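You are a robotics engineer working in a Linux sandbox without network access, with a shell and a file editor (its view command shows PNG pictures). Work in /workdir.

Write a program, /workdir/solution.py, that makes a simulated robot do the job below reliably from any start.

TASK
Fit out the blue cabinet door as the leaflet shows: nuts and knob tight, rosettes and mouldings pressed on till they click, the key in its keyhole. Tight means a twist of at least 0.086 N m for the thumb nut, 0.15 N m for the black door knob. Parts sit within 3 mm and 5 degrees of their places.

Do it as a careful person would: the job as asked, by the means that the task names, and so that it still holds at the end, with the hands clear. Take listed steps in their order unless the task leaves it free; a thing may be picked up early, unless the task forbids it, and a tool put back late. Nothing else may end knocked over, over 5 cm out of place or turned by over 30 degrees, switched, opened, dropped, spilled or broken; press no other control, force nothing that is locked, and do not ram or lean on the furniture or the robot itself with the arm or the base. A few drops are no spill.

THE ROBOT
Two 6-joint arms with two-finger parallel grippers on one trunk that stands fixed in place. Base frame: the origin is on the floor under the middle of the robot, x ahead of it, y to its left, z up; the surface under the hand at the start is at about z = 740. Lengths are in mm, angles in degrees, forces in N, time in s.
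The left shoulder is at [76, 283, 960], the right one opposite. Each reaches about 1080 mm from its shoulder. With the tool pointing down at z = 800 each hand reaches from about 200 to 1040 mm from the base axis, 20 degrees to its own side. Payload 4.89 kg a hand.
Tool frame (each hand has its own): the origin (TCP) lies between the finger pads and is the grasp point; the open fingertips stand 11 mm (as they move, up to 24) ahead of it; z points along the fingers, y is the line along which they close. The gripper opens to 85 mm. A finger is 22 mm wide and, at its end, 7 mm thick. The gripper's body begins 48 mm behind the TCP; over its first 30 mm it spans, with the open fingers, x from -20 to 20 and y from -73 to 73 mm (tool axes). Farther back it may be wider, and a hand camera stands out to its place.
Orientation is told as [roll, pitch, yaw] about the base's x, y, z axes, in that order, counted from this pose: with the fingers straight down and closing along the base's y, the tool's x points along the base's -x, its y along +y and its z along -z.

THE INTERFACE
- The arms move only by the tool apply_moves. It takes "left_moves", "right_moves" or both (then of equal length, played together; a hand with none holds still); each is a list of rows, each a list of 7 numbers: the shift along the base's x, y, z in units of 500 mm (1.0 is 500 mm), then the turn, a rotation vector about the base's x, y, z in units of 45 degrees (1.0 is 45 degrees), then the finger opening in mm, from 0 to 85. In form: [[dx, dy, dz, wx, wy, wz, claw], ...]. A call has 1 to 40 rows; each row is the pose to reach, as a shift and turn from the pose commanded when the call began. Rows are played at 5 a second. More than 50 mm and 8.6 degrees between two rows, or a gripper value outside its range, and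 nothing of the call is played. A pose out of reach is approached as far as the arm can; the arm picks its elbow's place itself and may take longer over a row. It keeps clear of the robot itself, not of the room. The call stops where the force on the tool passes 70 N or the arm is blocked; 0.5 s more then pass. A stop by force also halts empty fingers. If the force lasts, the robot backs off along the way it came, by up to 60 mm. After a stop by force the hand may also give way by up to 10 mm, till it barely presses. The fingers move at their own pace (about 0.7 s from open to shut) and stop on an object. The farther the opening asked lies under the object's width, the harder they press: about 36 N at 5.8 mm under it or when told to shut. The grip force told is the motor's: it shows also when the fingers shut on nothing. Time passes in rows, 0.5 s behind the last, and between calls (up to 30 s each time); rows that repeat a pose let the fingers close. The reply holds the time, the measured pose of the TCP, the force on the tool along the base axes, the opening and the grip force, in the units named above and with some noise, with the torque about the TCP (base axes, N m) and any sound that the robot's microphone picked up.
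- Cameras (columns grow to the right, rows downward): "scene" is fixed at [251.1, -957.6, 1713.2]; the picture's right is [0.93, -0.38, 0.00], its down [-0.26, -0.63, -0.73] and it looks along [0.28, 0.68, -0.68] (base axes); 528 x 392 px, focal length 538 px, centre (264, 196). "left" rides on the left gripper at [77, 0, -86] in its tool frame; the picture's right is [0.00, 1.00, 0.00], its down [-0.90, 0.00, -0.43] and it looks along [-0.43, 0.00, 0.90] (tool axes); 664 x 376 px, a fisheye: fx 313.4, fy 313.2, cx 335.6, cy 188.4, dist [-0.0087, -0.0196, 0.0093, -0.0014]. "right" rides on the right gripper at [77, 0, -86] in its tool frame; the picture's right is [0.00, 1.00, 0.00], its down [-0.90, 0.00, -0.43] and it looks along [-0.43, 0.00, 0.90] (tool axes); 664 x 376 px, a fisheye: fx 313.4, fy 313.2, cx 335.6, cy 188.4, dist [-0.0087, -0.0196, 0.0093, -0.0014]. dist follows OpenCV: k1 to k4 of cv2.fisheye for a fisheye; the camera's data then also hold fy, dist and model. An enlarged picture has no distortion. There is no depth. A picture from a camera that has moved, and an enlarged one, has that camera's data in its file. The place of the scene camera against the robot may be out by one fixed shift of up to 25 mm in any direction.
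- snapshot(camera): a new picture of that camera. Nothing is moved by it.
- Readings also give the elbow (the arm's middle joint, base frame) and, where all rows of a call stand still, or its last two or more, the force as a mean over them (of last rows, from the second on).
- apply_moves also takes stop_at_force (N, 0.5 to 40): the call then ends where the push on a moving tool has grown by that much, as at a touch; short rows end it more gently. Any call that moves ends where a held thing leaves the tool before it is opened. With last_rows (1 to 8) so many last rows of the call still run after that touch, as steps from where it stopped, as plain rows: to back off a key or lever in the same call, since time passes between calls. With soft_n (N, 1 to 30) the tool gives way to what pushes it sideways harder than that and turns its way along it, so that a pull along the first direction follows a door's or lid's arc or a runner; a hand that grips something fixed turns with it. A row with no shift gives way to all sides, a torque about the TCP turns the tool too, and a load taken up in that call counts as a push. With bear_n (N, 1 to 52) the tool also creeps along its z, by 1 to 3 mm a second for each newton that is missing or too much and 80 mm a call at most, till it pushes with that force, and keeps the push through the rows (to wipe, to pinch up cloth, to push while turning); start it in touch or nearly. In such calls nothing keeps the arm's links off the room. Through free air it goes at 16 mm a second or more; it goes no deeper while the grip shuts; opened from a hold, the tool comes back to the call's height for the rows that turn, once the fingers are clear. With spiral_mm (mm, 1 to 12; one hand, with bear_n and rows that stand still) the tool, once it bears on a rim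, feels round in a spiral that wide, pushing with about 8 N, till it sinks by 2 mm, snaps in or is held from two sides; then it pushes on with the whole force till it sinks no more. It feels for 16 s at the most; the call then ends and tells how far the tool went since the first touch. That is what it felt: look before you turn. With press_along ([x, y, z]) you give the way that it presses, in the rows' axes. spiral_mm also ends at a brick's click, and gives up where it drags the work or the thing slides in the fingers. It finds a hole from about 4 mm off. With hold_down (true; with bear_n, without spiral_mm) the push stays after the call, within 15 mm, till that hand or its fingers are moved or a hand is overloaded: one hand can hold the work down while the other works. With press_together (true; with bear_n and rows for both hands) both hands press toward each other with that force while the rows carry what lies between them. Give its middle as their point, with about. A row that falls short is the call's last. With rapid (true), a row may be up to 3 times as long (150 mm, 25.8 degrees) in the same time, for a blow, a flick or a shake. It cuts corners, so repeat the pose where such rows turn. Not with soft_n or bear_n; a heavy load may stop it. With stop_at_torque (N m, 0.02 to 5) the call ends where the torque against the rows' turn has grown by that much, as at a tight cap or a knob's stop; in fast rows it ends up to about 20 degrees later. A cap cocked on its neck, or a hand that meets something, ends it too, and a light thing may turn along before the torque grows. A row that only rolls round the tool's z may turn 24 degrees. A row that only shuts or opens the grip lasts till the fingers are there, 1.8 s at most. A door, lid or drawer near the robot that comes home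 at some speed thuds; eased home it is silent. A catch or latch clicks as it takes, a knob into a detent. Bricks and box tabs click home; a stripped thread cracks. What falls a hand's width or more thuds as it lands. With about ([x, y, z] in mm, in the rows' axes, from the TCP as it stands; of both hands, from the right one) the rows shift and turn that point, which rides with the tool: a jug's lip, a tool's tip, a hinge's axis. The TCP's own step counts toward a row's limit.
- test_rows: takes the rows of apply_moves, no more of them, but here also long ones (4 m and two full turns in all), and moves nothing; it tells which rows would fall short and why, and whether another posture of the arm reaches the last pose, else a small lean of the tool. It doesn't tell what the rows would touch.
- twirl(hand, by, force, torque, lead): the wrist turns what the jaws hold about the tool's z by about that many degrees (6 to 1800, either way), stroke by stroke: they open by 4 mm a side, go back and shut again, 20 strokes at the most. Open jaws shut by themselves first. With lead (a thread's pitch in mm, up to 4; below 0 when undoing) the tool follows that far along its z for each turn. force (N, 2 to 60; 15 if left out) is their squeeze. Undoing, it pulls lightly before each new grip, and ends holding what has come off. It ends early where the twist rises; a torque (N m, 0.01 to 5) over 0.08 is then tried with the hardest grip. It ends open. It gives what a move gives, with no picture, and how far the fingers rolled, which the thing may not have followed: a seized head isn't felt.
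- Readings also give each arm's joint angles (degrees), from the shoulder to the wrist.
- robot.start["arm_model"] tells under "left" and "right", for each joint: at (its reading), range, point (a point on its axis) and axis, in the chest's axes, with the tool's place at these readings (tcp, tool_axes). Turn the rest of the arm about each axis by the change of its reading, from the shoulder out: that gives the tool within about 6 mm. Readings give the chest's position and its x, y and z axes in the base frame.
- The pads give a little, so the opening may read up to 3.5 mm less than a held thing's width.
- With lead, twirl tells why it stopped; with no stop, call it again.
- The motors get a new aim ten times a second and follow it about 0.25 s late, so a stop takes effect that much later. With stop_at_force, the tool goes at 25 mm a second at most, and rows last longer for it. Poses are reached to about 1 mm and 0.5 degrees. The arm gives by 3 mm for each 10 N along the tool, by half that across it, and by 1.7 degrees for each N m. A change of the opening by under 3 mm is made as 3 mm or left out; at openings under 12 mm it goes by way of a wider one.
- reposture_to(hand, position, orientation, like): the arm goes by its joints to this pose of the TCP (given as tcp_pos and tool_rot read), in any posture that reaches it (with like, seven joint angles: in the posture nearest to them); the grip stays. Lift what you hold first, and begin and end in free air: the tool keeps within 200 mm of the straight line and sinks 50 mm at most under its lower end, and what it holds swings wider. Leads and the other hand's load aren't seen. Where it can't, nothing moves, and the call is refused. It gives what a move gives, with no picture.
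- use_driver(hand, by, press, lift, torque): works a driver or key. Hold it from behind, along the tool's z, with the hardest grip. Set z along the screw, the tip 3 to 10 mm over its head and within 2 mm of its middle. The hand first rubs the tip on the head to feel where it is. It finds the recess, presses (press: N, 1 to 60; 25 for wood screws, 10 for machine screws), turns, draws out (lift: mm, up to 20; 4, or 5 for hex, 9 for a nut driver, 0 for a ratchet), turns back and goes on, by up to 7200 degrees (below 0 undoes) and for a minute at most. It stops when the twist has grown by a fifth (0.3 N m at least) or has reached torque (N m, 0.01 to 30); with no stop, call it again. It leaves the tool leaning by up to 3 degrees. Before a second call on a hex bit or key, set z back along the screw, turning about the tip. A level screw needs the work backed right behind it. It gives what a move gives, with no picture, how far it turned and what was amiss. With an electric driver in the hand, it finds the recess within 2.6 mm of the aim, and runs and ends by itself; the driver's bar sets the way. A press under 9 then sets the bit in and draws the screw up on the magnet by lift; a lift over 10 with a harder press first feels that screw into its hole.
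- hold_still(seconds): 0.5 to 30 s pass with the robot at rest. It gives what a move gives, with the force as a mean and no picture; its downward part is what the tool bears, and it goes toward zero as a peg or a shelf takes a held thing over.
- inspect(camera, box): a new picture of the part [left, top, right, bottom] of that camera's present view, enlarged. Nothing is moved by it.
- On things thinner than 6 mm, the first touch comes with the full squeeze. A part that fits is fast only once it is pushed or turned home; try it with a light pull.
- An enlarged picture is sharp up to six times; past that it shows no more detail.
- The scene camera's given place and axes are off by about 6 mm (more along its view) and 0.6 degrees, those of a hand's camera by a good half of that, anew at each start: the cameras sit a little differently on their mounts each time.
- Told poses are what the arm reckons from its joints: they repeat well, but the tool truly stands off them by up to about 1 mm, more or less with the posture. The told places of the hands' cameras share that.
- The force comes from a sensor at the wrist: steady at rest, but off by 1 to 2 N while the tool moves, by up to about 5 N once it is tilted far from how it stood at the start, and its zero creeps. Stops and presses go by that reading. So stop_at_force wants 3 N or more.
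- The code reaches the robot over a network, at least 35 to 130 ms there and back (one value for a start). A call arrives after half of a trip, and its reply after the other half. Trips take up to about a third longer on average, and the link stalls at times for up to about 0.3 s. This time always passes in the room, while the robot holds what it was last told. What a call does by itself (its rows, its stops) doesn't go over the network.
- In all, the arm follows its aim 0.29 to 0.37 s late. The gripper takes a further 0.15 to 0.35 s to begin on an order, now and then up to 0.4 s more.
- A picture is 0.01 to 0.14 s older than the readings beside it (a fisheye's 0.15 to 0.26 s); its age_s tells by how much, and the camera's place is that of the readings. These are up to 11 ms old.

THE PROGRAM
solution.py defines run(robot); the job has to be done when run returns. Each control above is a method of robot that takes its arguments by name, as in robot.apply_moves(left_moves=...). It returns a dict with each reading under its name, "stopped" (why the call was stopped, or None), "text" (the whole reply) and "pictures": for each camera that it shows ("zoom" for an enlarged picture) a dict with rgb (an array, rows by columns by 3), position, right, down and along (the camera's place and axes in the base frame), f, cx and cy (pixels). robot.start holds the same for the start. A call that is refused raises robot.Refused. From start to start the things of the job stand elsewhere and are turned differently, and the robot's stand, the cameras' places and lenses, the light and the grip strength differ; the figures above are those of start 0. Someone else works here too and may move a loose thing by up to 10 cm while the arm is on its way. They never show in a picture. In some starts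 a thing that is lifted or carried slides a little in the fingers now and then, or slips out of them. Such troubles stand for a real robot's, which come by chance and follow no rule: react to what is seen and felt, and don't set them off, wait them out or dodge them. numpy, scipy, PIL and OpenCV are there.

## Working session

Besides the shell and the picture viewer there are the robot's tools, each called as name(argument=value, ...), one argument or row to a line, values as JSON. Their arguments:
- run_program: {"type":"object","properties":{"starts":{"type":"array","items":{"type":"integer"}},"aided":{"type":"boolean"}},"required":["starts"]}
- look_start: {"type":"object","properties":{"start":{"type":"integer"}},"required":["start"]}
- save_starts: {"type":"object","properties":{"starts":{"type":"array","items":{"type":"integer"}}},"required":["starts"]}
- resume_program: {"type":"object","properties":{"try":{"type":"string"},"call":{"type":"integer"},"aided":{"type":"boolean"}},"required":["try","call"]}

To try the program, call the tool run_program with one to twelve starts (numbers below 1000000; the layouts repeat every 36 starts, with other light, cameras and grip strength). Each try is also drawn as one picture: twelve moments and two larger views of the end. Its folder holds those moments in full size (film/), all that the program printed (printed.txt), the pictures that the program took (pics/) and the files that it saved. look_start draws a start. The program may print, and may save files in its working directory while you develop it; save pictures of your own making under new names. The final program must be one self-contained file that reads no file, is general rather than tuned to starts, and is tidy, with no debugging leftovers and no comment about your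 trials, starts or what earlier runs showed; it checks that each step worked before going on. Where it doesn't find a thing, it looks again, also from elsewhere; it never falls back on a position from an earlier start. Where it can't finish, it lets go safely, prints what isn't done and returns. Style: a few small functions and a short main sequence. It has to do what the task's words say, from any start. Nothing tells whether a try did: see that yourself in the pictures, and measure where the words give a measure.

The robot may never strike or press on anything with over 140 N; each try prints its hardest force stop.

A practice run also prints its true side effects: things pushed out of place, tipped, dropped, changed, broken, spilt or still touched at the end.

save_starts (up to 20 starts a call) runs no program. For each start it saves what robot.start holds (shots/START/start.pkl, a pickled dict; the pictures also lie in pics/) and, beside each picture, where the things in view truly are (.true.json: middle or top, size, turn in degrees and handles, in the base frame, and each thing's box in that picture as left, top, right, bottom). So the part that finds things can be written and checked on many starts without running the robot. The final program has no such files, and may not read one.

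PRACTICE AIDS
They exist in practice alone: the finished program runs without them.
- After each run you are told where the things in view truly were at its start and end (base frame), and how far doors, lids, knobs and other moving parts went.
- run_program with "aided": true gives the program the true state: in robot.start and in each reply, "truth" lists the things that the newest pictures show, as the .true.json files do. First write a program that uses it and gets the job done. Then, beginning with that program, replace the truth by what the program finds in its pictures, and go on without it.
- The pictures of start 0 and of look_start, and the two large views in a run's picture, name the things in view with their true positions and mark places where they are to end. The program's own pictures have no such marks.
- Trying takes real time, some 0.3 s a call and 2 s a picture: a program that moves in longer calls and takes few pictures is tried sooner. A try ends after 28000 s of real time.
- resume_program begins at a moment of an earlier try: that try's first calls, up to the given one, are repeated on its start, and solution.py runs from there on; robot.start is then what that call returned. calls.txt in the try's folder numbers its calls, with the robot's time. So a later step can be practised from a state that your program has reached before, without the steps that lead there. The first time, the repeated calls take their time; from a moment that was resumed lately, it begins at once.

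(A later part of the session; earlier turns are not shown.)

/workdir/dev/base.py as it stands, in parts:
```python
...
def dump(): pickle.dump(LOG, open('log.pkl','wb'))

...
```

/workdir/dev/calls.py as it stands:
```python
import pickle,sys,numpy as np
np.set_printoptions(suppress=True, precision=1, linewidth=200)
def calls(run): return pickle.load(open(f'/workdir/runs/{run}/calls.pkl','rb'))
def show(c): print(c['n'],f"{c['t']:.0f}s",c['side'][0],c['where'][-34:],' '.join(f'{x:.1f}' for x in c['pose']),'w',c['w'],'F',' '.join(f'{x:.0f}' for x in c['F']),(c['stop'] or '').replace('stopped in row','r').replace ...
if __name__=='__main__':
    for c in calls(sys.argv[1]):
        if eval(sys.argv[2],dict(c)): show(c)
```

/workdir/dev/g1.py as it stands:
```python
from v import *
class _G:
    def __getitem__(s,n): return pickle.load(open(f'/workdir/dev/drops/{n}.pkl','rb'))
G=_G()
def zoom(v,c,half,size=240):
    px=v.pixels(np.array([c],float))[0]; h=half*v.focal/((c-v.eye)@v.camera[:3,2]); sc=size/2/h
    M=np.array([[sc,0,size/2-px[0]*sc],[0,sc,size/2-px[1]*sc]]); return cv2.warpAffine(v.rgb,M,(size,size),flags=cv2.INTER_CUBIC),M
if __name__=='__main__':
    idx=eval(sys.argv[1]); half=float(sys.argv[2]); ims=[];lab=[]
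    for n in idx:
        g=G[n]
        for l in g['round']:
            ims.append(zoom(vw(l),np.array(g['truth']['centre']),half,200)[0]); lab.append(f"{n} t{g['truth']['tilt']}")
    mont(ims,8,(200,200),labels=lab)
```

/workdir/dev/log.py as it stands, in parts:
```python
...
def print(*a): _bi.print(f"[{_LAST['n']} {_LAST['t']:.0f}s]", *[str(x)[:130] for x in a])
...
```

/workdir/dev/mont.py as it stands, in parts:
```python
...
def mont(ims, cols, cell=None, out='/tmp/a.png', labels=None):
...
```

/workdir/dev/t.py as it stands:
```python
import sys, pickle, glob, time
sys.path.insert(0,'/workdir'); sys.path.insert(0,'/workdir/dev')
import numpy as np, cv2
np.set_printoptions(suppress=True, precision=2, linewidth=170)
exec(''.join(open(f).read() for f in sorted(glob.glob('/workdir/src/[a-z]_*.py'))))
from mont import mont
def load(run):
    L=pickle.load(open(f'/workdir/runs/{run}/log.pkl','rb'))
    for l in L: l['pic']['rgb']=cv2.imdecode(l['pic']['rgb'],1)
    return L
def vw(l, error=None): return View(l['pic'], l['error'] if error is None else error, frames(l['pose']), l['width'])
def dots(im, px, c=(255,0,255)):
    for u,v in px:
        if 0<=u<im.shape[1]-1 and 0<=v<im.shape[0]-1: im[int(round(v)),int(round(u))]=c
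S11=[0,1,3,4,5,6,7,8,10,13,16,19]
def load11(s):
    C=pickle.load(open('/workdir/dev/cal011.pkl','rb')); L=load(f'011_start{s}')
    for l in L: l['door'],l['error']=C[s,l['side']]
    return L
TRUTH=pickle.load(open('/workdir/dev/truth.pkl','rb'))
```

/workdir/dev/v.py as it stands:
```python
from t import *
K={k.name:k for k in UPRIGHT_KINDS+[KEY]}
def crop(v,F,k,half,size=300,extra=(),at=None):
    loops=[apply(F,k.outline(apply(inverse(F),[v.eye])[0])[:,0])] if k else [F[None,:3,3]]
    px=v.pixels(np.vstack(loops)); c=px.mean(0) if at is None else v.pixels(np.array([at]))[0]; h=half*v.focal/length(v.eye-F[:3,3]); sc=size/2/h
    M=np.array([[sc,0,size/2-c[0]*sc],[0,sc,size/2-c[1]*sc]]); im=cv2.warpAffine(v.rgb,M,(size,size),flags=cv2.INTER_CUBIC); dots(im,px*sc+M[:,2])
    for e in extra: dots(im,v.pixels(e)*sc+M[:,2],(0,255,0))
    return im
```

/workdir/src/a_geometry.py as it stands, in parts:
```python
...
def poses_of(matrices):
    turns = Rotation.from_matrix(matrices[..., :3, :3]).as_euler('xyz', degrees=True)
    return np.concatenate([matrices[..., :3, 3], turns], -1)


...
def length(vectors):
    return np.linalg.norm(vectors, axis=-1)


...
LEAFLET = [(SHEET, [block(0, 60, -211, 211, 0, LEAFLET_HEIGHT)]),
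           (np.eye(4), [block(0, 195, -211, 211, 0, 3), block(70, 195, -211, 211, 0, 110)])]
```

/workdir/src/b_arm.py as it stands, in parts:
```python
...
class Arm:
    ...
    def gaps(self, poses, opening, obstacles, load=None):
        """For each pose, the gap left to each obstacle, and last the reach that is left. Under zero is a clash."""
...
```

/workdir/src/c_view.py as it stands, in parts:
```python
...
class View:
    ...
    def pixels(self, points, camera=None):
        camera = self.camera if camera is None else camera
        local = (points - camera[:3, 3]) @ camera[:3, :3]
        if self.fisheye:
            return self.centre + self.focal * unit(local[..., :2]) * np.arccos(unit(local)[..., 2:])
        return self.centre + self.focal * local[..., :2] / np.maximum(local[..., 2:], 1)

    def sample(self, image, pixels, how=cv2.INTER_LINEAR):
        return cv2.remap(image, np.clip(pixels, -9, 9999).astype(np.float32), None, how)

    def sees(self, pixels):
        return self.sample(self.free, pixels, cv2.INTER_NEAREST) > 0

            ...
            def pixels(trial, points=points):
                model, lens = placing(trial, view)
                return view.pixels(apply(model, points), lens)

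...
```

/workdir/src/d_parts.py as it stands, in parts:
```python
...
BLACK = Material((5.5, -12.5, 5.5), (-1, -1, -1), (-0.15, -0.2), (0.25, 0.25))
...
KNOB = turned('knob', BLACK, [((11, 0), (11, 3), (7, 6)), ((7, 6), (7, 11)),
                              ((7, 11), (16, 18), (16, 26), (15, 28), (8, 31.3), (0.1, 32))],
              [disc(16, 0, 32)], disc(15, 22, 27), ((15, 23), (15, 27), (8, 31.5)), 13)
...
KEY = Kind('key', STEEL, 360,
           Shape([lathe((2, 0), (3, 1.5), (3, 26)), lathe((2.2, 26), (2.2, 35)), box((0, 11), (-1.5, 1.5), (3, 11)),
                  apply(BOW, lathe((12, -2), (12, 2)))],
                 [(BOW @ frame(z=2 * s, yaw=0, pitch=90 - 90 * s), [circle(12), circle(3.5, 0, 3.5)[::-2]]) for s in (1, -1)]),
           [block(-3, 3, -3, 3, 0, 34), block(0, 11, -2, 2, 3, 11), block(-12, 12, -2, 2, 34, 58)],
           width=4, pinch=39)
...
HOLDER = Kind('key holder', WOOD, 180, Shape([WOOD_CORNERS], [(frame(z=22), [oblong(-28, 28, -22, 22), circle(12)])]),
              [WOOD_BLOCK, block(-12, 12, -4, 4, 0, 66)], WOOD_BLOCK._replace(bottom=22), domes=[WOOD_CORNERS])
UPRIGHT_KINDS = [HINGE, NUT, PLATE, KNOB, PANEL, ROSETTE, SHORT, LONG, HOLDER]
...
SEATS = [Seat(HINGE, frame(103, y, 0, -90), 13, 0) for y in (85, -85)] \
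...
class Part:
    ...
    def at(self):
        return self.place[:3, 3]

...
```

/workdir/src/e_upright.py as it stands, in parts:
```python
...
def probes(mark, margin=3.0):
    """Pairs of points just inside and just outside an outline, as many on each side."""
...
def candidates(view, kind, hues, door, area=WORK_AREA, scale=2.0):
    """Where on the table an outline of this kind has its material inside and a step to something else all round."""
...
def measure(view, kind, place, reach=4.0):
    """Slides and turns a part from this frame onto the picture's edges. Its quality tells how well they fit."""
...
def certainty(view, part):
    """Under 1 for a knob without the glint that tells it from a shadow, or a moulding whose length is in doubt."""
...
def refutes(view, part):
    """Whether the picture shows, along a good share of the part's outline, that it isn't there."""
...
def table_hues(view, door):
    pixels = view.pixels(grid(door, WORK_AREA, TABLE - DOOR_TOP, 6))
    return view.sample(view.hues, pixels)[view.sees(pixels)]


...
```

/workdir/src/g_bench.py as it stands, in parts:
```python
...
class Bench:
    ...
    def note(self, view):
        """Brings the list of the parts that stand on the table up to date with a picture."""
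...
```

run_program(
  starts=[0,4],
  aided=true,
)

```text
start 0: the program ran to its end; ended at 2041 s after 724 calls; force stops 0; side effects: none; picture: runs/022_start0/film.png
truly, at the start (base frame, mm): brass hinge middle [608.0, 315.0, 746.0], turned 56.0 degrees; brass hinge middle [446.0, 130.0, 746.0], turned -147.0 degrees; knob backplate middle [968.0, 230.0, 744.0], turned 52.0 degrees; stencilled panel middle [474.0, -287.0, 749.0], turned 170.0 degrees; cabinet key middle [701.0, 352.0, 777.0], turned -96.0 degrees; thumb nut middle [772.0, 191.0, 750.0], turned 151.0 degrees; thumb nut middle [756.0, 302.0, 750.0], turned -44.0 degrees; thumb nut middle [523.0, 284.0, 750.0], turned -169.0 degrees; thumb nut middle [364.0, 219.0, 750.0], turned -56.0 degrees; black door knob middle [763.0, 97.0, 756.0], turned 164.0 degrees; carved rosette middle [597.0, 5.0, 748.0], turned -68.0 degrees; carved rosette middle [651.0, 481.0, 748.0], turned -147.0 degrees; carved rosette middle [581.0, 167.0, 748.0], turned -111.0 degrees; carved rosette middle [830.0, 204.0, 748.0], turned 30.0 degrees; long moulding middle [780.0, -287.0, 746.0], turned -83.0 degrees; long moulding middle [772.0, -76.0, 746.0], turned -108.0 degrees
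truly, at the end (base frame, mm): brass hinge middle [723.0, -125.0, 778.0], turned -89.0 degrees; brass hinge middle [723.0, 45.0, 778.0], turned -90.0 degrees; knob backplate middle [524.0, -40.0, 776.0], turned 98.0 degrees; stencilled panel middle [621.0, -39.0, 776.0], turned 90.0 degrees; cabinet key middle [524.0, -98.0, 785.0], turned -90.0 degrees; thumb nut middle [717.0, 23.0, 785.0], turned 128.0 degrees; thumb nut middle [717.0, -147.0, 785.0], turned 125.0 degrees; thumb nut middle [717.0, -103.0, 785.0], turned 176.0 degrees; thumb nut middle [717.0, 67.0, 785.0], turned -72.0 degrees; black door knob middle [524.0, -40.0, 797.0], turned -49.0 degrees; carved rosette middle [684.0, 62.0, 780.0], turned -71.0 degrees; carved rosette middle [556.0, -142.0, 780.0], turned -164.0 degrees; carved rosette middle [684.0, -142.0, 780.0], turned -104.0 degrees; carved rosette middle [556.0, 62.0, 780.0], turned 29.0 degrees; long moulding middle [684.0, -40.0, 779.0], turned 90.0 degrees; long moulding middle [556.0, -40.0, 779.0], turned -90.0 degrees
[84 126s] survey hi0.91 hi0.90 th1.01 th0.99 th0.97 th0.95 ba1.01 kn0.69 pa1.00 ro1.00 ro0.93 ro0.92 ro0.90 sh1.03 sh1.03 lo1.03 lo1.03 ke0.77 | 
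[93 149s] put_down rosette
[113 177s] examine rosette [419. -39. 747.] (array([419.2, -39.1, 747.2]), 'tilt 0 q 0.69')
[315 1284s] the panel is not in the fingers as it should be
[318 1288s] search panel
[343 1340s] examine panel [ 421. -275.  743.] (array([ 420.5, -275. ,  742.5]), 'tilt 0 q 0.49')
[442 1509s] put_down rosette
[463 1544s] examine rosette [444. -39. 747.] (array([446.8, -39.9, 747.2]), 'tilt 0 q 0.77')
[574 1750s] the right arm was stopped in row 5 (right hand): the held thing left the tool; the commanded pose is now the measured one
[574 1750s] search long moulding
[600 1802s] examine long moulding [774. -35. 750.] (array([770.5, -35.3, 746.7]), 'tilt 0 q 0.43')
[610 1829s] put_down long moulding
[630 1861s] examine long moulding [419. -39. 747.] (array([419.2, -38.2, 745.1]), 'tilt 12 q 0.54')
[641 1893s] put_down long moulding
[662 1930s] examine long moulding [444. -39. 747.] (array([443.5, -37.9, 746.7]), 'tilt 0 q 0.60')
[702 2002s] examine key [700. 350. 779.] (array([700.3, 350.7, 779.6]), 'tilt 5 q 0.48')
[724 2041s] fitted 18

start 4: the program ran to its end; ended at 2645 s after 975 calls; force stops 0; side effects: none; picture: runs/022_start4/film.png
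truly, at the start (base frame, mm): brass hinge middle [634.0, 299.0, 746.0], turned -17.0 degrees; brass hinge middle [730.0, 474.0, 746.0], turned 0.0 degrees; knob backplate middle [771.0, 155.0, 744.0], turned -6.0 degrees; stencilled panel middle [479.0, -316.0, 749.0], turned 99.0 degrees; cabinet key middle [804.0, 353.0, 777.0], turned -95.0 degrees; thumb nut middle [654.0, -51.0, 750.0], turned -155.0 degrees; thumb nut middle [633.0, 484.0, 750.0], turned 137.0 degrees; thumb nut middle [622.0, 141.0, 750.0], turned -38.0 degrees; thumb nut middle [750.0, 379.0, 750.0], turned 4.0 degrees; black door knob middle [1023.0, 304.0, 756.0], turned -34.0 degrees; carved rosette middle [506.0, 118.0, 748.0], turned 33.0 degrees; carved rosette middle [605.0, 201.0, 748.0], turned 22.0 degrees; carved rosette middle [1008.0, 216.0, 748.0], turned 82.0 degrees; carved rosette middle [836.0, 150.0, 748.0], turned -68.0 degrees; long moulding middle [639.0, -388.0, 746.0], turned -100.0 degrees; long moulding middle [719.0, -382.0, 746.0], turned -89.0 degrees
truly, at the end (base frame, mm): brass hinge middle [774.0, 46.0, 778.0], turned -90.0 degrees; brass hinge middle [773.0, -125.0, 778.0], turned -90.0 degrees; knob backplate middle [574.0, -40.0, 776.0], turned 40.0 degrees; stencilled panel middle [670.0, -39.0, 776.0], turned 90.0 degrees; cabinet key middle [804.0, 353.0, 777.0], turned -95.0 degrees; thumb nut middle [767.0, 67.0, 785.0], turned -163.0 degrees; thumb nut middle [767.0, -147.0, 785.0], turned 173.0 degrees; thumb nut middle [767.0, -103.0, 785.0], turned -10.0 degrees; thumb nut middle [767.0, 23.0, 785.0], turned -9.0 degrees; black door knob middle [574.0, -40.0, 797.0], turned -51.0 degrees; carved rosette middle [734.0, -142.0, 780.0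], turned 31.0 degrees; carved rosette middle [734.0, 62.0, 780.0], turned 22.0 degrees; carved rosette middle [606.0, -142.0, 780.0], turned -178.0 degrees; carved rosette middle [606.0, 62.0, 780.0], turned -113.0 degrees; long moulding middle [606.0, -40.0, 779.0], turned 90.0 degrees; long moulding middle [734.0, -40.0, 779.0], turned -90.0 degrees
[84 126s] survey hi0.91 hi0.88 th1.03 th1.02 th0.99 th0.97 ba1.02 pa0.95 ro1.01 ro0.97 ro0.97 ro0.94 sh1.03 sh0.99 lo1.03 lo1.02 ke0.79 | 
[84 126s] search knob
[422 916s] examine knob [1023.  304.  754.] (array([1023.1,  304.5,  755.5]), 'tilt 0 q 0.70')
[450 966s] put_down hinge
[471 1000s] examine hinge [470. -40. 743.] (array([469.9, -39.7, 743.2]), 'tilt 0 q 0.63')
[545 1432s] search key holder
[570 1479s] examine key holder [803. 351. 752.] (array([804.2, 351.2, 751.5]), 'tilt 179 q 0.48')
[607 1707s] put_down thumb nut
[628 1741s] examine thumb nut [470. -40. 749.] (array([468.9, -39.8, 748.5]), 'tilt 0 q 0.71')
[684 1990s] put_down knob
[705 2026s] examine knob [470. -40. 755.] (array([470.9, -39.6, 755.5]), 'tilt 0 q 0.66')
[826 2390s] put_down rosette
[849 2431s] examine rosette [470. -40. 747.] (array([470.3, -39.6, 747.2]), 'tilt 0 q 0.77')
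CRASH n
    _run(_Spy(robot))
    ~~~~^^^^^^^^^^^^^
  File "solution.py", line 1701, in run
    fit(bench, seat)
    ~~~^^^^^^^^^^^^^
  File "solution.py", line 1674, in fit
    if any(advance(bench, seat) for _ in range(20)):
       ~~~^^^^^^^^^^^^^^^^^^^^^^^^^^^^^^^^^^^^^^^^^
  File "solution.py", line 1674, in <genexpr>
    if any(advance(bench, seat) for _ in range(20)):
           ~~~~~~~^^^^^^^^^^^^^
  File "solution.py", line 1643, in advance
    examine(bench, doubtful[0])
    ~~~~~~~^^^^^^^^^^^^^^^^^^^^
  File "solution.py", line 1753, in examine
    found = _examine(bench, part); p = bench.seen[-1]
                                       ~~~~~~~~~~^^^^
IndexError: list index out of range

[975 2645s] fitted 17
```

View /workdir/runs/022_start0/film.png

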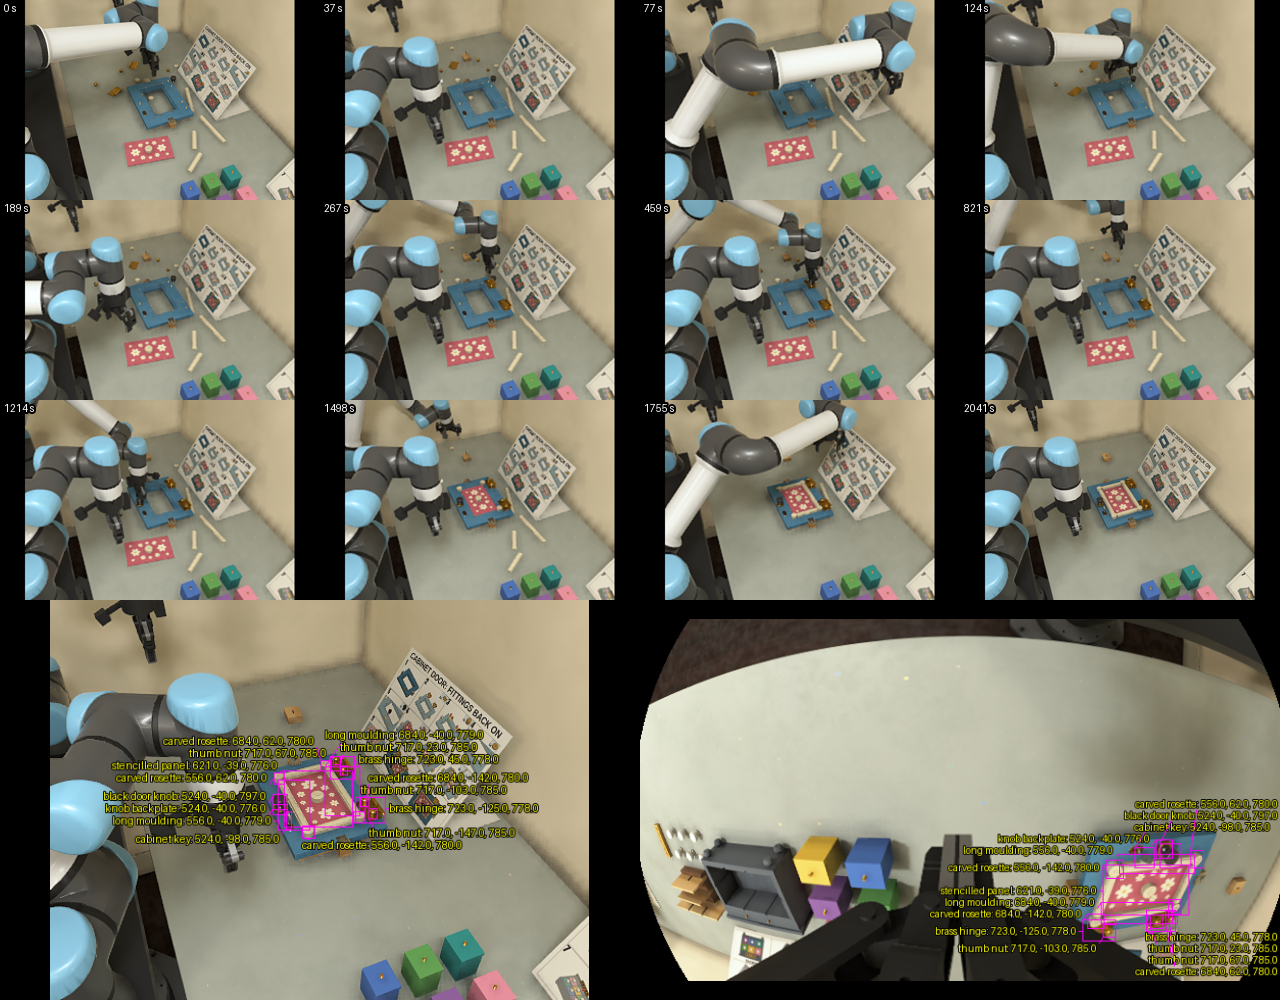

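```bash
cd /workdir/dev; python calls.py 022_start0 "305<n<320 or 566<n<577 or 604<n<612 or n>700"; python - <<'E'
from v import *
L=load('022_start4')
for l in L:
    if l['seen'] and (l['n']<90 or 520<l['n']<575):
        print(l['n'],l['tag'][-40:],l['pose'].round(),[(k,p[:2,3].round(),round(q,2)) for k,p,q,s in l['seen'] if k in('knob','key holder')])
E
```

```text
306 1269s l dvance/install/release/let_go/lift 523.3 -39.7 858.2 -0.3 -0.2 -14.9 w 38.4 F 1 -0 0  
307 1272s l fit/<genexpr>/advance/aim/go 329.4 295.3 1059.9 0.0 -0.2 -0.1 w 38.4 F 0 0 1  
308 1274s r fit/<genexpr>/advance/aim/go 473.5 -286.6 856.8 -0.1 0.5 5.2 w 85.2 F 0 -0 0  
309 1275s r <genexpr>/advance/aim/picture/stay 473.4 -286.8 856.9 0.0 0.4 5.2 w 85.2 F 0 -0 0  
311 1277s r /advance/install/take/descend/stay 473.4 -286.8 857.0 0.0 0.4 5.2 w 38.1 F 0 -0 0  
312 1278s r expr>/advance/install/take/descend 474.1 -287.2 819.2 -0.3 0.1 5.2 w 38.1 F 1 -0 0  
313 1280s r expr>/advance/install/take/descend 473.9 -286.8 785.4 0.2 -0.1 5.2 w 38.1 F 0 -0 -0  
314 1282s r expr>/advance/install/take/descend 474.2 -286.9 769.5 0.2 -0.2 5.2 w 38.1 F -0 -1 0  
315 1284s r genexpr>/advance/install/take/stay 474.3 -286.9 769.5 0.2 -0.2 5.2 w 0.0 F -0 -0 0  
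316 1285s r fit/recover/let_go/stay 474.2 -286.9 769.5 0.2 -0.2 5.2 w 5.9 F -0 -1 0  
317 1287s r fit/recover/let_go 474.1 -286.8 788.9 0.2 -0.2 5.2 w 5.9 F 0 -0 -0  
318 1288s r fit/recover/let_go/lift 473.9 -286.9 858.0 0.2 -0.2 5.2 w 5.9 F -0 -0 -0  
319 1293s r ld/search/scan_round/look_round/go 627.3 -207.5 997.9 0.0 -0.1 -152.6 w 84.9 F -0 -0 0  
568 1741s r /advance/install/take/descend/stay 782.7 -41.3 854.5 0.0 -0.1 72.3 w 23.9 F -1 0 -0  
569 1742s r expr>/advance/install/take/descend 782.9 -41.7 816.1 0.0 -0.1 72.3 w 23.9 F 1 -0 0  
570 1744s r expr>/advance/install/take/descend 783.3 -41.6 782.2 0.0 -0.1 72.3 w 23.9 F -0 0 0  
571 1745s r expr>/advance/install/take/descend 782.9 -41.8 765.4 0.1 -0.1 72.3 w 23.9 F 0 -0 0  
572 1747s r genexpr>/advance/install/take/stay 782.9 -41.8 765.4 0.1 -0.1 72.8 w 18.0 F 0 -0 0  
573 1749s r fit/<genexpr>/advance/install/take 784.4 -42.0 854.6 -0.2 -0.1 73.3 w 18.3 F 4 1 -2  
574 1750s r <genexpr>/advance/install/carry/go 736.1 -49.1 852.9 0.2 -0.1 39.1 w 0.0 F 0 -0 -1 r 5 (right hand): the held thing left the tool 
575 1755s r ld/search/scan_round/look_round/go 780.2 -2.8 996.9 0.1 -0.1 -105.6 w 85.2 F 1 -1 0  
576 1756s r ld/search/scan_round/look_round/go 789.8 6.6 1024.9 0.0 0.1 -134.1 w 85.2 F 0 1 1  
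605 1821s r e/make_reachable/take/descend/stay 773.6 -21.0 852.8 -0.1 -0.1 -100.6 w 24.5 F 0 -0 0  
606 1822s r dvance/make_reachable/take/descend 773.6 -20.7 815.3 -0.1 -0.1 -101.1 w 24.5 F -0 -1 0  
607 1824s r dvance/make_reachable/take/descend 773.4 -20.8 780.9 -0.1 -0.1 -101.1 w 24.5 F -0 -0 -0  
608 1826s r dvance/make_reachable/take/descend 773.7 -20.1 764.9 -0.2 -0.1 -101.1 w 24.5 F 0 -2 1  
609 1828s r >/advance/make_reachable/take/stay 773.6 -20.2 764.8 -0.1 0.4 -101.1 w 18.0 F 0 -2 0  
610 1829s r nexpr>/advance/make_reachable/take 773.3 -20.2 852.9 0.1 0.3 -101.4 w 18.0 F -0 -0 0  
611 1834s r e_reachable/told/put_down/carry/go 411.5 -52.2 852.9 0.0 -0.1 59.7 w 18.0 F 0 0 -0  
701 2002s l scan_round/look_round/picture/stay 727.6 281.8 885.8 -0.2 -0.1 112.1 w 85.2 F 0 -0 1  
703 2009s l fit/<genexpr>/advance/aim/go 700.1 348.9 890.8 -0.2 -5.0 83.7 w 85.2 F 0 -0 0  
704 2010s l <genexpr>/advance/aim/picture/stay 700.3 349.0 890.9 -0.3 -4.9 83.7 w 85.2 F 0 -1 0  
706 2013s l /advance/install/take/descend/stay 700.3 349.0 890.9 -0.3 -4.9 83.7 w 14.3 F 0 -1 0  
707 2014s l expr>/advance/install/take/descend 699.7 348.9 861.1 -0.3 -4.9 83.7 w 14.3 F -1 0 1  
708 2016s l expr>/advance/install/take/descend 699.7 348.9 827.4 -0.3 -4.9 83.7 w 14.3 F -0 -1 1  
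709 2018s l expr>/advance/install/take/descend 699.5 349.1 811.6 -0.3 -4.9 83.7 w 14.3 F -1 1 1  
710 2020s l genexpr>/advance/install/take/stay 699.5 349.1 811.7 -0.2 -4.9 83.7 w 4.0 F -1 0 1  
711 2021s l fit/<genexpr>/advance/install/take 699.7 349.2 890.8 -0.2 -4.9 83.7 w 4.0 F -0 -0 0  
712 2024s l <genexpr>/advance/install/carry/go 522.5 -97.5 891.1 0.0 0.1 89.7 w 4.0 F 1 -0 0  
713 2025s l it/<genexpr>/advance/install/carry 522.9 -97.3 857.0 0.0 0.1 90.2 w 4.0 F -1 0 1  
714 2026s l vance/install/line_up/picture/stay 523.0 -97.1 857.0 0.0 0.1 90.2 w 4.0 F -1 0 1  
716 2027s l expr>/advance/install/set_on/lower 523.1 -97.3 848.0 0.0 0.0 89.7 w 4.0 F 0 -0 -0  
717 2028s l expr>/advance/install/set_on/lower 523.1 -97.3 839.3 0.0 0.0 89.7 w 4.0 F 0 0 1  
718 2033s l expr>/advance/install/set_on/lower 523.1 -97.3 819.7 0.0 0.0 89.8 w 4.0 F -1 -1 2 r 19 (left hand): TOUCH 
719 2034s l dvance/install/release/let_go/stay 523.1 -97.3 819.7 0.0 0.0 89.8 w 13.9 F -0 -0 2  
720 2035s l pr>/advance/install/release/let_go 523.4 -97.7 839.4 0.0 0.1 89.8 w 13.9 F 0 -0 0  
721 2036s l dvance/install/release/let_go/lift 523.0 -97.3 858.0 0.0 0.1 89.8 w 13.9 F -0 0 -0  
722 2040s l withdraw/go 330.4 294.6 1060.0 -0.1 -0.3 0.2 w 13.9 F 0 0 -0  
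723 2040s r withdraw/go 329.8 -399.7 1059.7 0.2 0.1 -0.2 w 0.0 F 0 -0 0  
724 2041s l withdraw/go 330.4 294.7 1060.1 0.0 -0.2 0.2 w 13.9 F 0 0 0  
80 survey/survey/look_at [669. -13. 940.  -0.   0.  90.] [('key holder', array([804., 351.]), np.float64(0.79))]
84 survey/survey/look_at [670. -68. 940.  -0.   0. -90.] [('key holder', array([804., 351.]), np.float64(0.79))]
87 dvance/told/search/scan_round/look_round [667.  74. 923.  -0.   0. -89.] [('key holder', array([804., 351.]), np.float64(0.79))]
522 fit/<genexpr>/advance/aim [749. 379. 858.   0.  -0.  -0.] [('knob', array([1023.,  305.]), np.float64(0.7)), ('key holder', array([804., 351.]), np.float64(0.79))]
532 fit/<genexpr>/advance/install/line_up [767.  22. 834.   0.   0.   0.] [('knob', array([1023.,  305.]), np.float64(0.7))]
548 dvance/told/search/scan_round/look_round [ 803.  331. 1001.    0.   -0.  -93.] [('knob', array([1023.,  305.]), np.float64(0.7))]
551 dvance/told/search/scan_round/look_round [681. 336. 937.  -0.   0.   7.] [('knob', array([1023.,  305.]), np.float64(0.7))]
554 dvance/told/search/scan_round/look_round [755. 237. 937.  -0.  -0.  66.] [('knob', array([1023.,  305.]), np.float64(0.7))]
557 dvance/told/search/scan_round/look_round [908. 283. 937.   0.   0. 147.] [('knob', array([1023.,  305.]), np.float64(0.7))]
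561 r>/examine/examine/scan_round/look_round [808. 377. 896.   0.   0. -99.] [('knob', array([1023.,  305.]), np.float64(0.7))]
564 r>/examine/examine/scan_round/look_round [725. 350. 865.   0.   0.   1.] [('knob', array([1023.,  305.]), np.float64(0.7))]
567 r>/examine/examine/scan_round/look_round [791. 274. 864.  -0.   0.  81.] [('knob', array([1023.,  305.]), np.float64(0.7))]
570 r>/examine/examine/scan_round/look_round [877. 326. 864.  -0.   0. 161.] [('knob', array([1023.,  305.]), np.float64(0.7))]
574 fit/<genexpr>/advance/aim [622. 142. 858.   0.   0. -45.] [('knob', array([1023.,  305.]), np.float64(0.7)), ('key holder', array([804., 351.]), np.float64(0.48))]
```

```bash
cd /workdir/dev; ls -la --time-style=full-iso ../runs/022_start0 ../runs/022_start4 | head -30; ls ../runs/022_start4/pics | head -5; python - <<'E'
from v import *
from g1 import zoom
L=load('022_start4'); ims=[];lab=[]
c=np.array([1023,304,756.])
for l in L:
    if l['n']<85:
        v=vw(l); px=v.pixels(c[None])
        if v.sees(px[None]).all():
            ims.append(zoom(v,c,60,300)[0]); lab.append(str(l['n'])+' '+str(l['pose'][:3].round()))
            hues=v.hues-np.median(table_hues(v,l['door']),0) if l['door'] is not None else None
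            if hues is not None:
                for r in candidates(v,KNOB,hues,l['door']):
                    m=measure(v,KNOB,r.place); print(l['n'],r.at,r.quality,m.quality,certainty(v,m),m.at)
l=[l for l in L if l['n']==522][0]; v=vw(l); ims.append(cv2.resize(v.rgb,(300,300))); lab.append('522')
ims.append(crop(v,[p for k,p,q,s in l['seen'] if k=='key holder'][0],HOLDER,60)); lab.append('')
mont(ims,4,(300,300),labels=lab)
print([(k,p[:2,3].round(),round(q,2)) for k,p,q,s in [l for l in L if l['n']==532][0]['seen']])
print(refutes(v,Part(HOLDER,[p for k,p,q,s in l['seen'] if k=='key holder'][0])))
E
```

```text
../runs/022_start0:
total 58472
drwxr-xr-x  4 agent agent     4096 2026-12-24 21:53:20.027882630 +0000 .
drwxr-xr-x 84 agent agent     4096 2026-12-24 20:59:46.528026944 +0000 ..
-rw-r--r--  1 agent agent  1649485 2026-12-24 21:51:28.171887653 +0000 calls.pkl
-rw-r--r--  1 agent agent    17156 1970-01-01 00:00:00.000000000 +0000 calls.txt
drwxr-xr-x  2 agent agent     4096 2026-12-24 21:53:19.939882633 +0000 film
-rw-r--r--  1 agent agent  1493985 1970-01-01 00:00:00.000000000 +0000 film.png
-rw-r--r--  1 agent agent 56585880 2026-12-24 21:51:28.155887654 +0000 log.pkl
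drwxr-xr-x  2 agent agent    12288 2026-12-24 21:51:02.408243849 +0000 pics
-rw-r--r--  1 agent agent     1215 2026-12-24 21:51:28.171887653 +0000 printed.txt
-rw-r--r--  1 agent agent    91369 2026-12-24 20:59:46.536100727 +0000 solution.py

../runs/022_start4:
total 110336
drwxr-xr-x  4 agent agent      4096 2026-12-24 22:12:38.219830616 +0000 .
drwxr-xr-x 84 agent agent      4096 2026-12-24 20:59:46.528026944 +0000 ..
-rw-r--r--  1 agent agent   2060820 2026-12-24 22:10:16.827836966 +0000 calls.pkl
-rw-r--r--  1 agent agent     22849 1970-01-01 00:00:00.000000000 +0000 calls.txt
drwxr-xr-x  2 agent agent      4096 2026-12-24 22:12:38.139830620 +0000 film
-rw-r--r--  1 agent agent   1466953 1970-01-01 00:00:00.000000000 +0000 film.png
-rw-r--r--  1 agent agent 109285601 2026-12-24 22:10:16.799836967 +0000 log.pkl
drwxr-xr-x  2 agent agent     20480 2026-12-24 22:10:08.564936627 +0000 pics
-rw-r--r--  1 agent agent      1594 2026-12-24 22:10:16.831836966 +0000 printed.txt
-rw-r--r--  1 agent agent     91369 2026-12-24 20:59:42.192854970 +0000 solution.py
000_left.json
000_left.png
000_right.json
000_right.png
000_scene.json
[('knob', array([1023.,  305.]), np.float64(0.7)), ('panel', array([ 478., -315.]), np.float64(0.95)), ('long moulding', array([ 719., -382.]), np.float64(1.03)), ('long moulding', array([ 639., -388.]), np.float64(1.02)), ('short moulding', array([ 799., -251.]), np.float64(1.03)), ('short moulding', array([ 945., -321.]), np.float64(0.99)), ('backplate', array([771., 156.]), np.float64(1.02)), ('rosette', array([605., 201.]), np.float64(1.01)), ('rosette', array([836., 150.]), np.float64(0.97)), ('rosette', array([1008.,  216.]), np.float64(0.97)), ('rosette', array([505., 118.]), np.float64(0.94)), ('thumb nut', array([633., 484.]), np.float64(1.03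)), ('thumb nut', array([622., 142.]), np.float64(1.02))]
True
```

View /tmp/a.png

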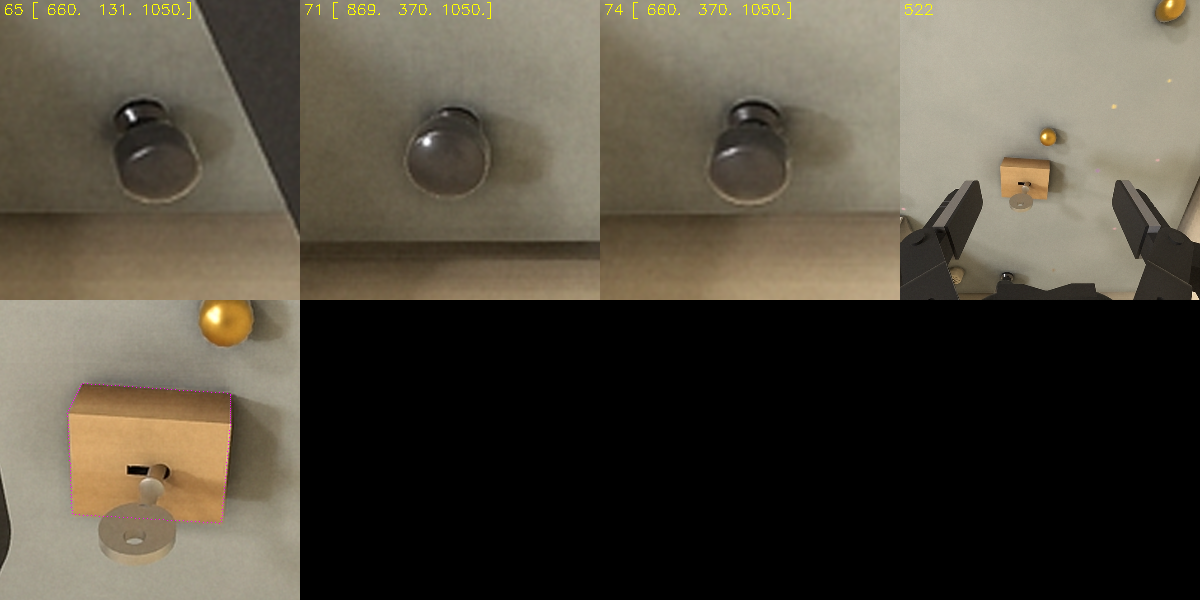

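```bash
cd /workdir/runs/022_start0; ls -l --time-style=full-iso pics | awk '{print $7,$9}' | grep png | awk 'NR%12==0' | head -40; ls pics | wc -l; head -5 calls.txt; cd ../019_start0;  ls -l --time-style=full-iso . | head; ls -l --time-style=full-iso pics | awk '{print $7,$9}' | grep png | awk 'NR%20==0' | head; nproc; uptime
```

```text
00:00:00.000000000 037_zoom.png
00:00:00.000000000 082_zoom.png
00:00:00.000000000 153_zoom.png
00:00:00.000000000 317_zoom.png
00:00:00.000000000 394_zoom.png
00:00:00.000000000 513_zoom.png
00:00:00.000000000 637_zoom.png
00:00:00.000000000 707_zoom.png
214
1 3.2 s apply_moves
2 5.1 s apply_moves
3 8.7 s apply_moves
4 10.4 s apply_moves
5 10.4 s inspect
total 43668
-rw-r--r-- 1 agent agent  1223805 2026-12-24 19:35:13.004254790 +0000 calls.pkl
-rw-r--r-- 1 agent agent    12618 1970-01-01 00:00:00.000000000 +0000 calls.txt
drwxr-xr-x 2 agent agent     4096 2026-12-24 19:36:18.112251867 +0000 film
-rw-r--r-- 1 agent agent  1476960 1970-01-01 00:00:00.000000000 +0000 film.png
-rw-r--r-- 1 agent agent 41916583 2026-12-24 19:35:12.992254791 +0000 log.pkl
drwxr-xr-x 2 agent agent     4096 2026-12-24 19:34:53.724854480 +0000 pics
-rw-r--r-- 1 agent agent      208 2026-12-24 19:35:13.008254790 +0000 printed.txt
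-rw-r--r-- 1 agent agent    63498 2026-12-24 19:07:48.872088240 +0000 solution.py
00:00:00.000000000 066_zoom.png
00:00:00.000000000 206_zoom.png
00:00:00.000000000 399_zoom.png
00:00:00.000000000 569_zoom.png
2
 22:14:05 up  7:06,  0 users,  load average: 0.16, 0.09, 0.05
```

```bash
cd /workdir/dev; diff <(sed -n '/^def candidates/,/^def measure/p' ../bak/src1/*.py) <(sed -n '/^def candidates/,/^def measure/p' ../src/e_upright.py); grep -n "BLACK\|KNOB =" -A1 ../bak/src1/*.py | head -20; python - <<'E'
from v import *
from g1 import zoom
L=load('022_start4')
c=np.array([1023,304,756.])
for l in L:
    if l['n'] in (65,71,74):
        v=vw(l); hues=v.hues-np.median(table_hues(v,l['door']),0)
        for z in (22,27):
            inn,out=[v.pixels(p+[1023,304,740+z])[None] for p in probes(KNOB.mark)]
            lev=v.logs@np.float32(BLACK.step)
            print(l['n'],z,(v.sample(lev,inn)-v.sample(lev,out)).round(1))
        print(v.sample(hues,inn)[0].T.round(2))
E
```

```text
1c1
< def candidates(view, kind, hues, area, door, scale=2.0):
---
> def candidates(view, kind, hues, door, area=WORK_AREA, scale=2.0):
../bak/src1/d_parts.py:13:BLACK = Material((5.5, -12.5, 5.5), (-1, -1, -1), (-0.15, -0.2), (0.25, 0.25))
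../bak/src1/d_parts.py-14-
--
../bak/src1/d_parts.py:84:KNOB = Kind('knob', [disc(16, 0, 32)], disc(15, 22, 27), BLACK, 0, [],
../bak/src1/d_parts.py-85-            [lathe((15, 23), (15, 27), (8, 31.5))], 32, 13)
65 22 [[ 0.5  0.3  0.3  0.3  0.5  0.7  0.8  1.   0.9  1.   0.8  0.2 -0.  -0.3 -0.1  0.2  0.3  1.   1.2  1.   1.   0.9  0.8  0.7]]
65 27 [[ 0.4  0.5  0.5  0.6  0.6  0.7  0.6  0.7  0.9  1.1  0.6 -0.3 -0.3 -0.1 -0.6 -0.6 -0.2  0.4  1.   1.1  0.8  0.7  0.5  0.4]]
[[ 0.11  0.11  0.1   0.11  0.11  0.1   0.09  0.1   0.11  0.11  0.09  0.07  0.06  0.05  0.02  0.04  0.07  0.07  0.09  0.11  0.11  0.12  0.12  0.11]
 [ 0.12  0.11  0.11  0.11  0.1   0.1   0.1   0.09  0.07  0.05  0.04  0.02  0.02 -0.01 -0.03 -0.04 -0.01  0.02  0.04  0.06  0.1   0.11  0.1   0.13]]
71 22 [[ 0.7  0.7  0.7  0.7  0.7  0.5  0.5  0.6  0.3  0.2  0.2  0.3  0.2  0.  -0.1 -0.6  0.2  0.5  0.6  0.8  0.6  0.6  0.4  0.9]]
71 27 [[ 0.9  0.9  0.8  0.5  0.8  0.7  0.4  0.5  0.4  0.2  0.2  0.2 -0.1 -0.2 -0.8  0.1  0.6  0.6  1.   1.   0.9  0.8  0.7  0.8]]
[[ 0.11  0.1   0.11  0.07  0.08  0.1   0.09  0.07  0.07  0.07  0.07  0.06  0.04  0.01 -0.03 -0.02  0.03  0.06  0.1   0.09  0.09  0.1   0.1   0.1 ]
 [ 0.08  0.09  0.09  0.1   0.07  0.08  0.08  0.08  0.04  0.02 -0.   -0.01 -0.03 -0.08 -0.13 -0.1  -0.04  0.01  0.02  0.06  0.08  0.09  0.09  0.09]]
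74 22 [[ 0.5  0.4  0.3  0.7  0.7  0.6  0.8  0.7  0.4  0.1 -0.   0.   0.1  0.1  0.4  0.7  0.8  0.8  1.   0.9  0.7  0.3  0.3  0.3]]
74 27 [[ 0.3  0.6  0.4  0.6  0.9  0.8  0.6  0.7  0.3 -0.3 -0.1 -0.2 -0.2 -0.5 -0.9  0.5  1.   1.1  1.1  1.   0.9  0.7  0.5  0.3]]
[[ 0.09  0.09  0.1   0.1   0.11  0.1   0.09  0.09  0.08  0.06  0.07  0.06  0.05  0.03  0.01  0.03  0.06  0.09  0.1   0.12  0.11  0.11  0.1   0.1 ]
 [ 0.1   0.09  0.1   0.09  0.08  0.08  0.08  0.07  0.06  0.04  0.01 -0.   -0.04 -0.08 -0.09 -0.06 -0.02  0.01  0.03  0.05  0.06  0.1   0.11  0.11]]
```

```bash
cd /workdir/dev; cat > sv.py <<'E'
from b1 import *
import os
def runs():
    out={}
    for d in sorted(glob.glob('/workdir/runs/01[4-9]_start*')+glob.glob('/workdir/runs/02*_start*')):
        if os.path.exists(d+'/log.pkl'): out[int(d.split('start')[1])]=d.split('/')[-1]
    return out
def survey_of(run):
    f=f'/workdir/dev/sv/{run}.pkl'
    if not os.path.exists(f):
        L=pickle.load(open(f'/workdir/runs/{run}/log.pkl','rb'))
        S=[l for l in L if l['tag'].endswith('survey/look_at')][:14]; lf=[l['leaflet'] for l in L if l['leaflet'] is not None]
        truth={}
        for l in S:
            for t in l['truth'] or []: truth[t['name'],tuple(np.round(t['centre']))]=t
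        pickle.dump((S,lf[0] if lf else None,list(truth.values())),open(f,'wb'))
    S,lf,truth=pickle.load(open(f,'rb'))
    for l in S: l['pic']['rgb']=cv2.imdecode(l['pic']['rgb'],1)
    return S,lf,truth
def bench_sv(S,lf):
    b=Bench.__new__(Bench); b.arms=[Arm(R,'right'),Arm(R,'left')]
    b.door,b.leaflet,b.fixtures=S[-1]['door'],lf,[]
    b.stock=Counter(HOLDER if seat.kind is KEY else seat.kind for seat in SEATS)
    b.fitted,b.seen,b.duds,b.last_seen,b.held,b.setbacks=[],[],[],{},None,0
    return b
if __name__=='__main__':
    sc=float(sys.argv[1])
    import t; t.KNOB.material=t.BLACK._replace(step=eval(sys.argv[2]) if len(sys.argv)>2 else tuple(sc*np.array(BLACK.step)))
    t.UPRIGHT_KINDS[:]=[KNOB]
    for s,run in runs().items():
        S,lf,truth=survey_of(run)
        if len(S)<12 or lf is None: continue
        b=bench_sv(S,lf)
        for l in S: b.note(vw(l))
        tr=[x['centre'] for x in truth if 'door knob' in x['name']]
        if not tr: tr=[x['centre'] for x in TRUTH[s%36] if 'door knob' in x['name']] if s%36 in TRUTH else [[0,0,0]]
        print(run,' '.join(f"{'*' if length(p.at[:2]-tr[0][:2])<6 else ''}{p.quality:.2f}" for p in sorted(b.seen,key=lambda p:-p.quality)),flush=True)
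E
mkdir -p sv; export OMP_NUM_THREADS=1 OPENBLAS_NUM_THREADS=1; python sv.py 1 > /tmp/o1 2>&1;  python sv.py 1.6 > /tmp/o2 2>&1 & python sv.py 1 "(4,-11,4)" > /tmp/o3; wait; paste /tmp/o1 /tmp/o2 /tmp/o3 | cut -c1-200
```

```text
022_start0 *0.69	022_start0 *0.88	022_start0 *0.80 0.43
016_start1 *0.87	016_start1 *0.92	016_start1 *0.88
017_start10 *0.82	017_start10 *0.95	017_start10 *0.89
017_start13 *0.65	017_start13 *0.76	017_start13 *0.68
016_start16 *0.75	016_start16 *0.89	016_start16 *0.83
017_start2 *0.78	017_start2 *0.89	017_start2 *0.85
018_start3 *0.80	018_start3 *0.93	018_start3 *0.91
022_start4 	022_start4 *0.60	022_start4 0.43
016_start5 *0.69	016_start5 *0.84	016_start5 *0.76 0.52
017_start6 *0.79	017_start6 *0.91	017_start6 *0.87
021_start7 *0.76	021_start7 *0.87	021_start7 *0.83
016_start8 *0.87	016_start8 *1.00	016_start8 *0.97
017_start9 *0.79	017_start9 *0.90	017_start9 *0.85
019_start11 *0.88	019_start11 *0.96	019_start11 *0.95 0.48
019_start12 *0.67	019_start12 *0.85	019_start12 *0.79
019_start14 *0.79	019_start14 *0.88	019_start14 *0.87
019_start15 *0.80	019_start15 *0.90	019_start15 *0.84
019_start17 *0.75	019_start17 *0.86	019_start17 *0.83 0.42
019_start18 *0.78	019_start18 *0.92	019_start18 *0.87
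019_start19 *0.78	019_start19 *0.88	019_start19 *0.76 0.48
020_start37 *0.87	020_start37 *0.94	020_start37 *0.89
020_start38 *0.72	020_start38 *0.87	020_start38 *0.82
020_start39 *0.75	020_start39 *0.87	020_start39 *0.82
020_start41 *0.72	020_start41 *0.80	020_start41 *0.77
020_start42 *0.79	020_start42 *0.87	020_start42 *0.81
020_start44 *0.85	020_start44 *0.97	020_start44 *0.97
020_start45 *0.78	020_start45 *0.87	020_start45 *0.85
020_start46 *0.84	020_start46 *0.94	020_start46 *0.89
020_start49 *0.64	020_start49 *0.75	020_start49 *0.67
020_start52 *0.75	020_start52 *0.88	020_start52 *0.84
```

```bash
cd /workdir/dev; export OMP_NUM_THREADS=1 OPENBLAS_NUM_THREADS=1; python sv.py 2.1 > /tmp/o2 2>&1 & python sv.py 1 "(8,-19.5,8)" > /tmp/o3; wait; paste /tmp/o2 /tmp/o3 | cut -c1-200
```

```text
022_start0 *0.91	022_start0 *0.91
016_start1 *0.94	016_start1 *0.93
017_start10 *0.99	017_start10 *0.96
017_start13 *0.81	017_start13 *0.75
016_start16 *0.92	016_start16 *0.88
017_start2 *0.92	017_start2 *0.90
018_start3 *0.99	018_start3 *0.98
022_start4 *0.65	022_start4 *0.58
016_start5 *0.86	016_start5 *0.83 0.49
017_start6 *0.94	017_start6 *0.91
021_start7 *0.90	021_start7 *0.88
016_start8 *1.01	016_start8 *1.01
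017_start9 *0.92	017_start9 *0.90
019_start11 *0.97	019_start11 *0.97 0.49
019_start12 *0.90	019_start12 *0.89
019_start14 *0.92	019_start14 *0.88
019_start15 *0.92	019_start15 *0.91
019_start17 *0.90	019_start17 *0.90 0.46
019_start18 *0.92	019_start18 *0.92
019_start19 *0.91	019_start19 *0.87 0.50
020_start37 *0.95	020_start37 *0.94
020_start38 *0.91	020_start38 *0.90
020_start39 *0.91	020_start39 *0.90
020_start41 *0.88	020_start41 *0.87
020_start42 *0.89	020_start42 *0.88
020_start44 *0.99	020_start44 *0.99
020_start45 *0.90	020_start45 *0.87
020_start46 *0.96	020_start46 *0.94
020_start49 *0.79	020_start49 *0.75
020_start52 *0.91	020_start52 *0.88
```

```bash
cd /workdir/dev; python - <<'E'
from v import *
from g1 import zoom
L=load('022_start0'); ims=[];lab=[]
for l in L:
    if 566<l['n']<600 and len(ims)<6:
        v=vw(l); ims.append(v.rgb); lab.append(str(l['n'])+' '+l['tag'][-20:])
l=[l for l in L if l['n']==567][0]
print(poses_of(l['leaflet']),poses_of(l['plan'][1]),poses_of(l['plan'][2]))
a=Arm.__new__(Arm); a.sign=-1; a.shoulder=np.array([60,-420,960.])
ob=[(l['leaflet']@p,pr) for p,pr in LEAFLET]
for z in (765,800,830,854): print(z,a.gaps(np.array([783,-42,z,0,0,72.5]),18,ob))
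mont(ims,3,(420,420),labels=lab)
E
```

```text
[821.95 -39.82 740.     0.     0.    -0.08] [772.09 -76.08 740.     0.     0.    72.47] [36.    0.   26.04  0.    0.    0.  ]
765 [[ 15.8   14.73  38.72 101.23]]
800 [[33.77 38.75 43.05 98.04]]
830 [[49.22 66.18 58.16 93.94]]
854 [[61.58 89.32 70.87 89.78]]
```

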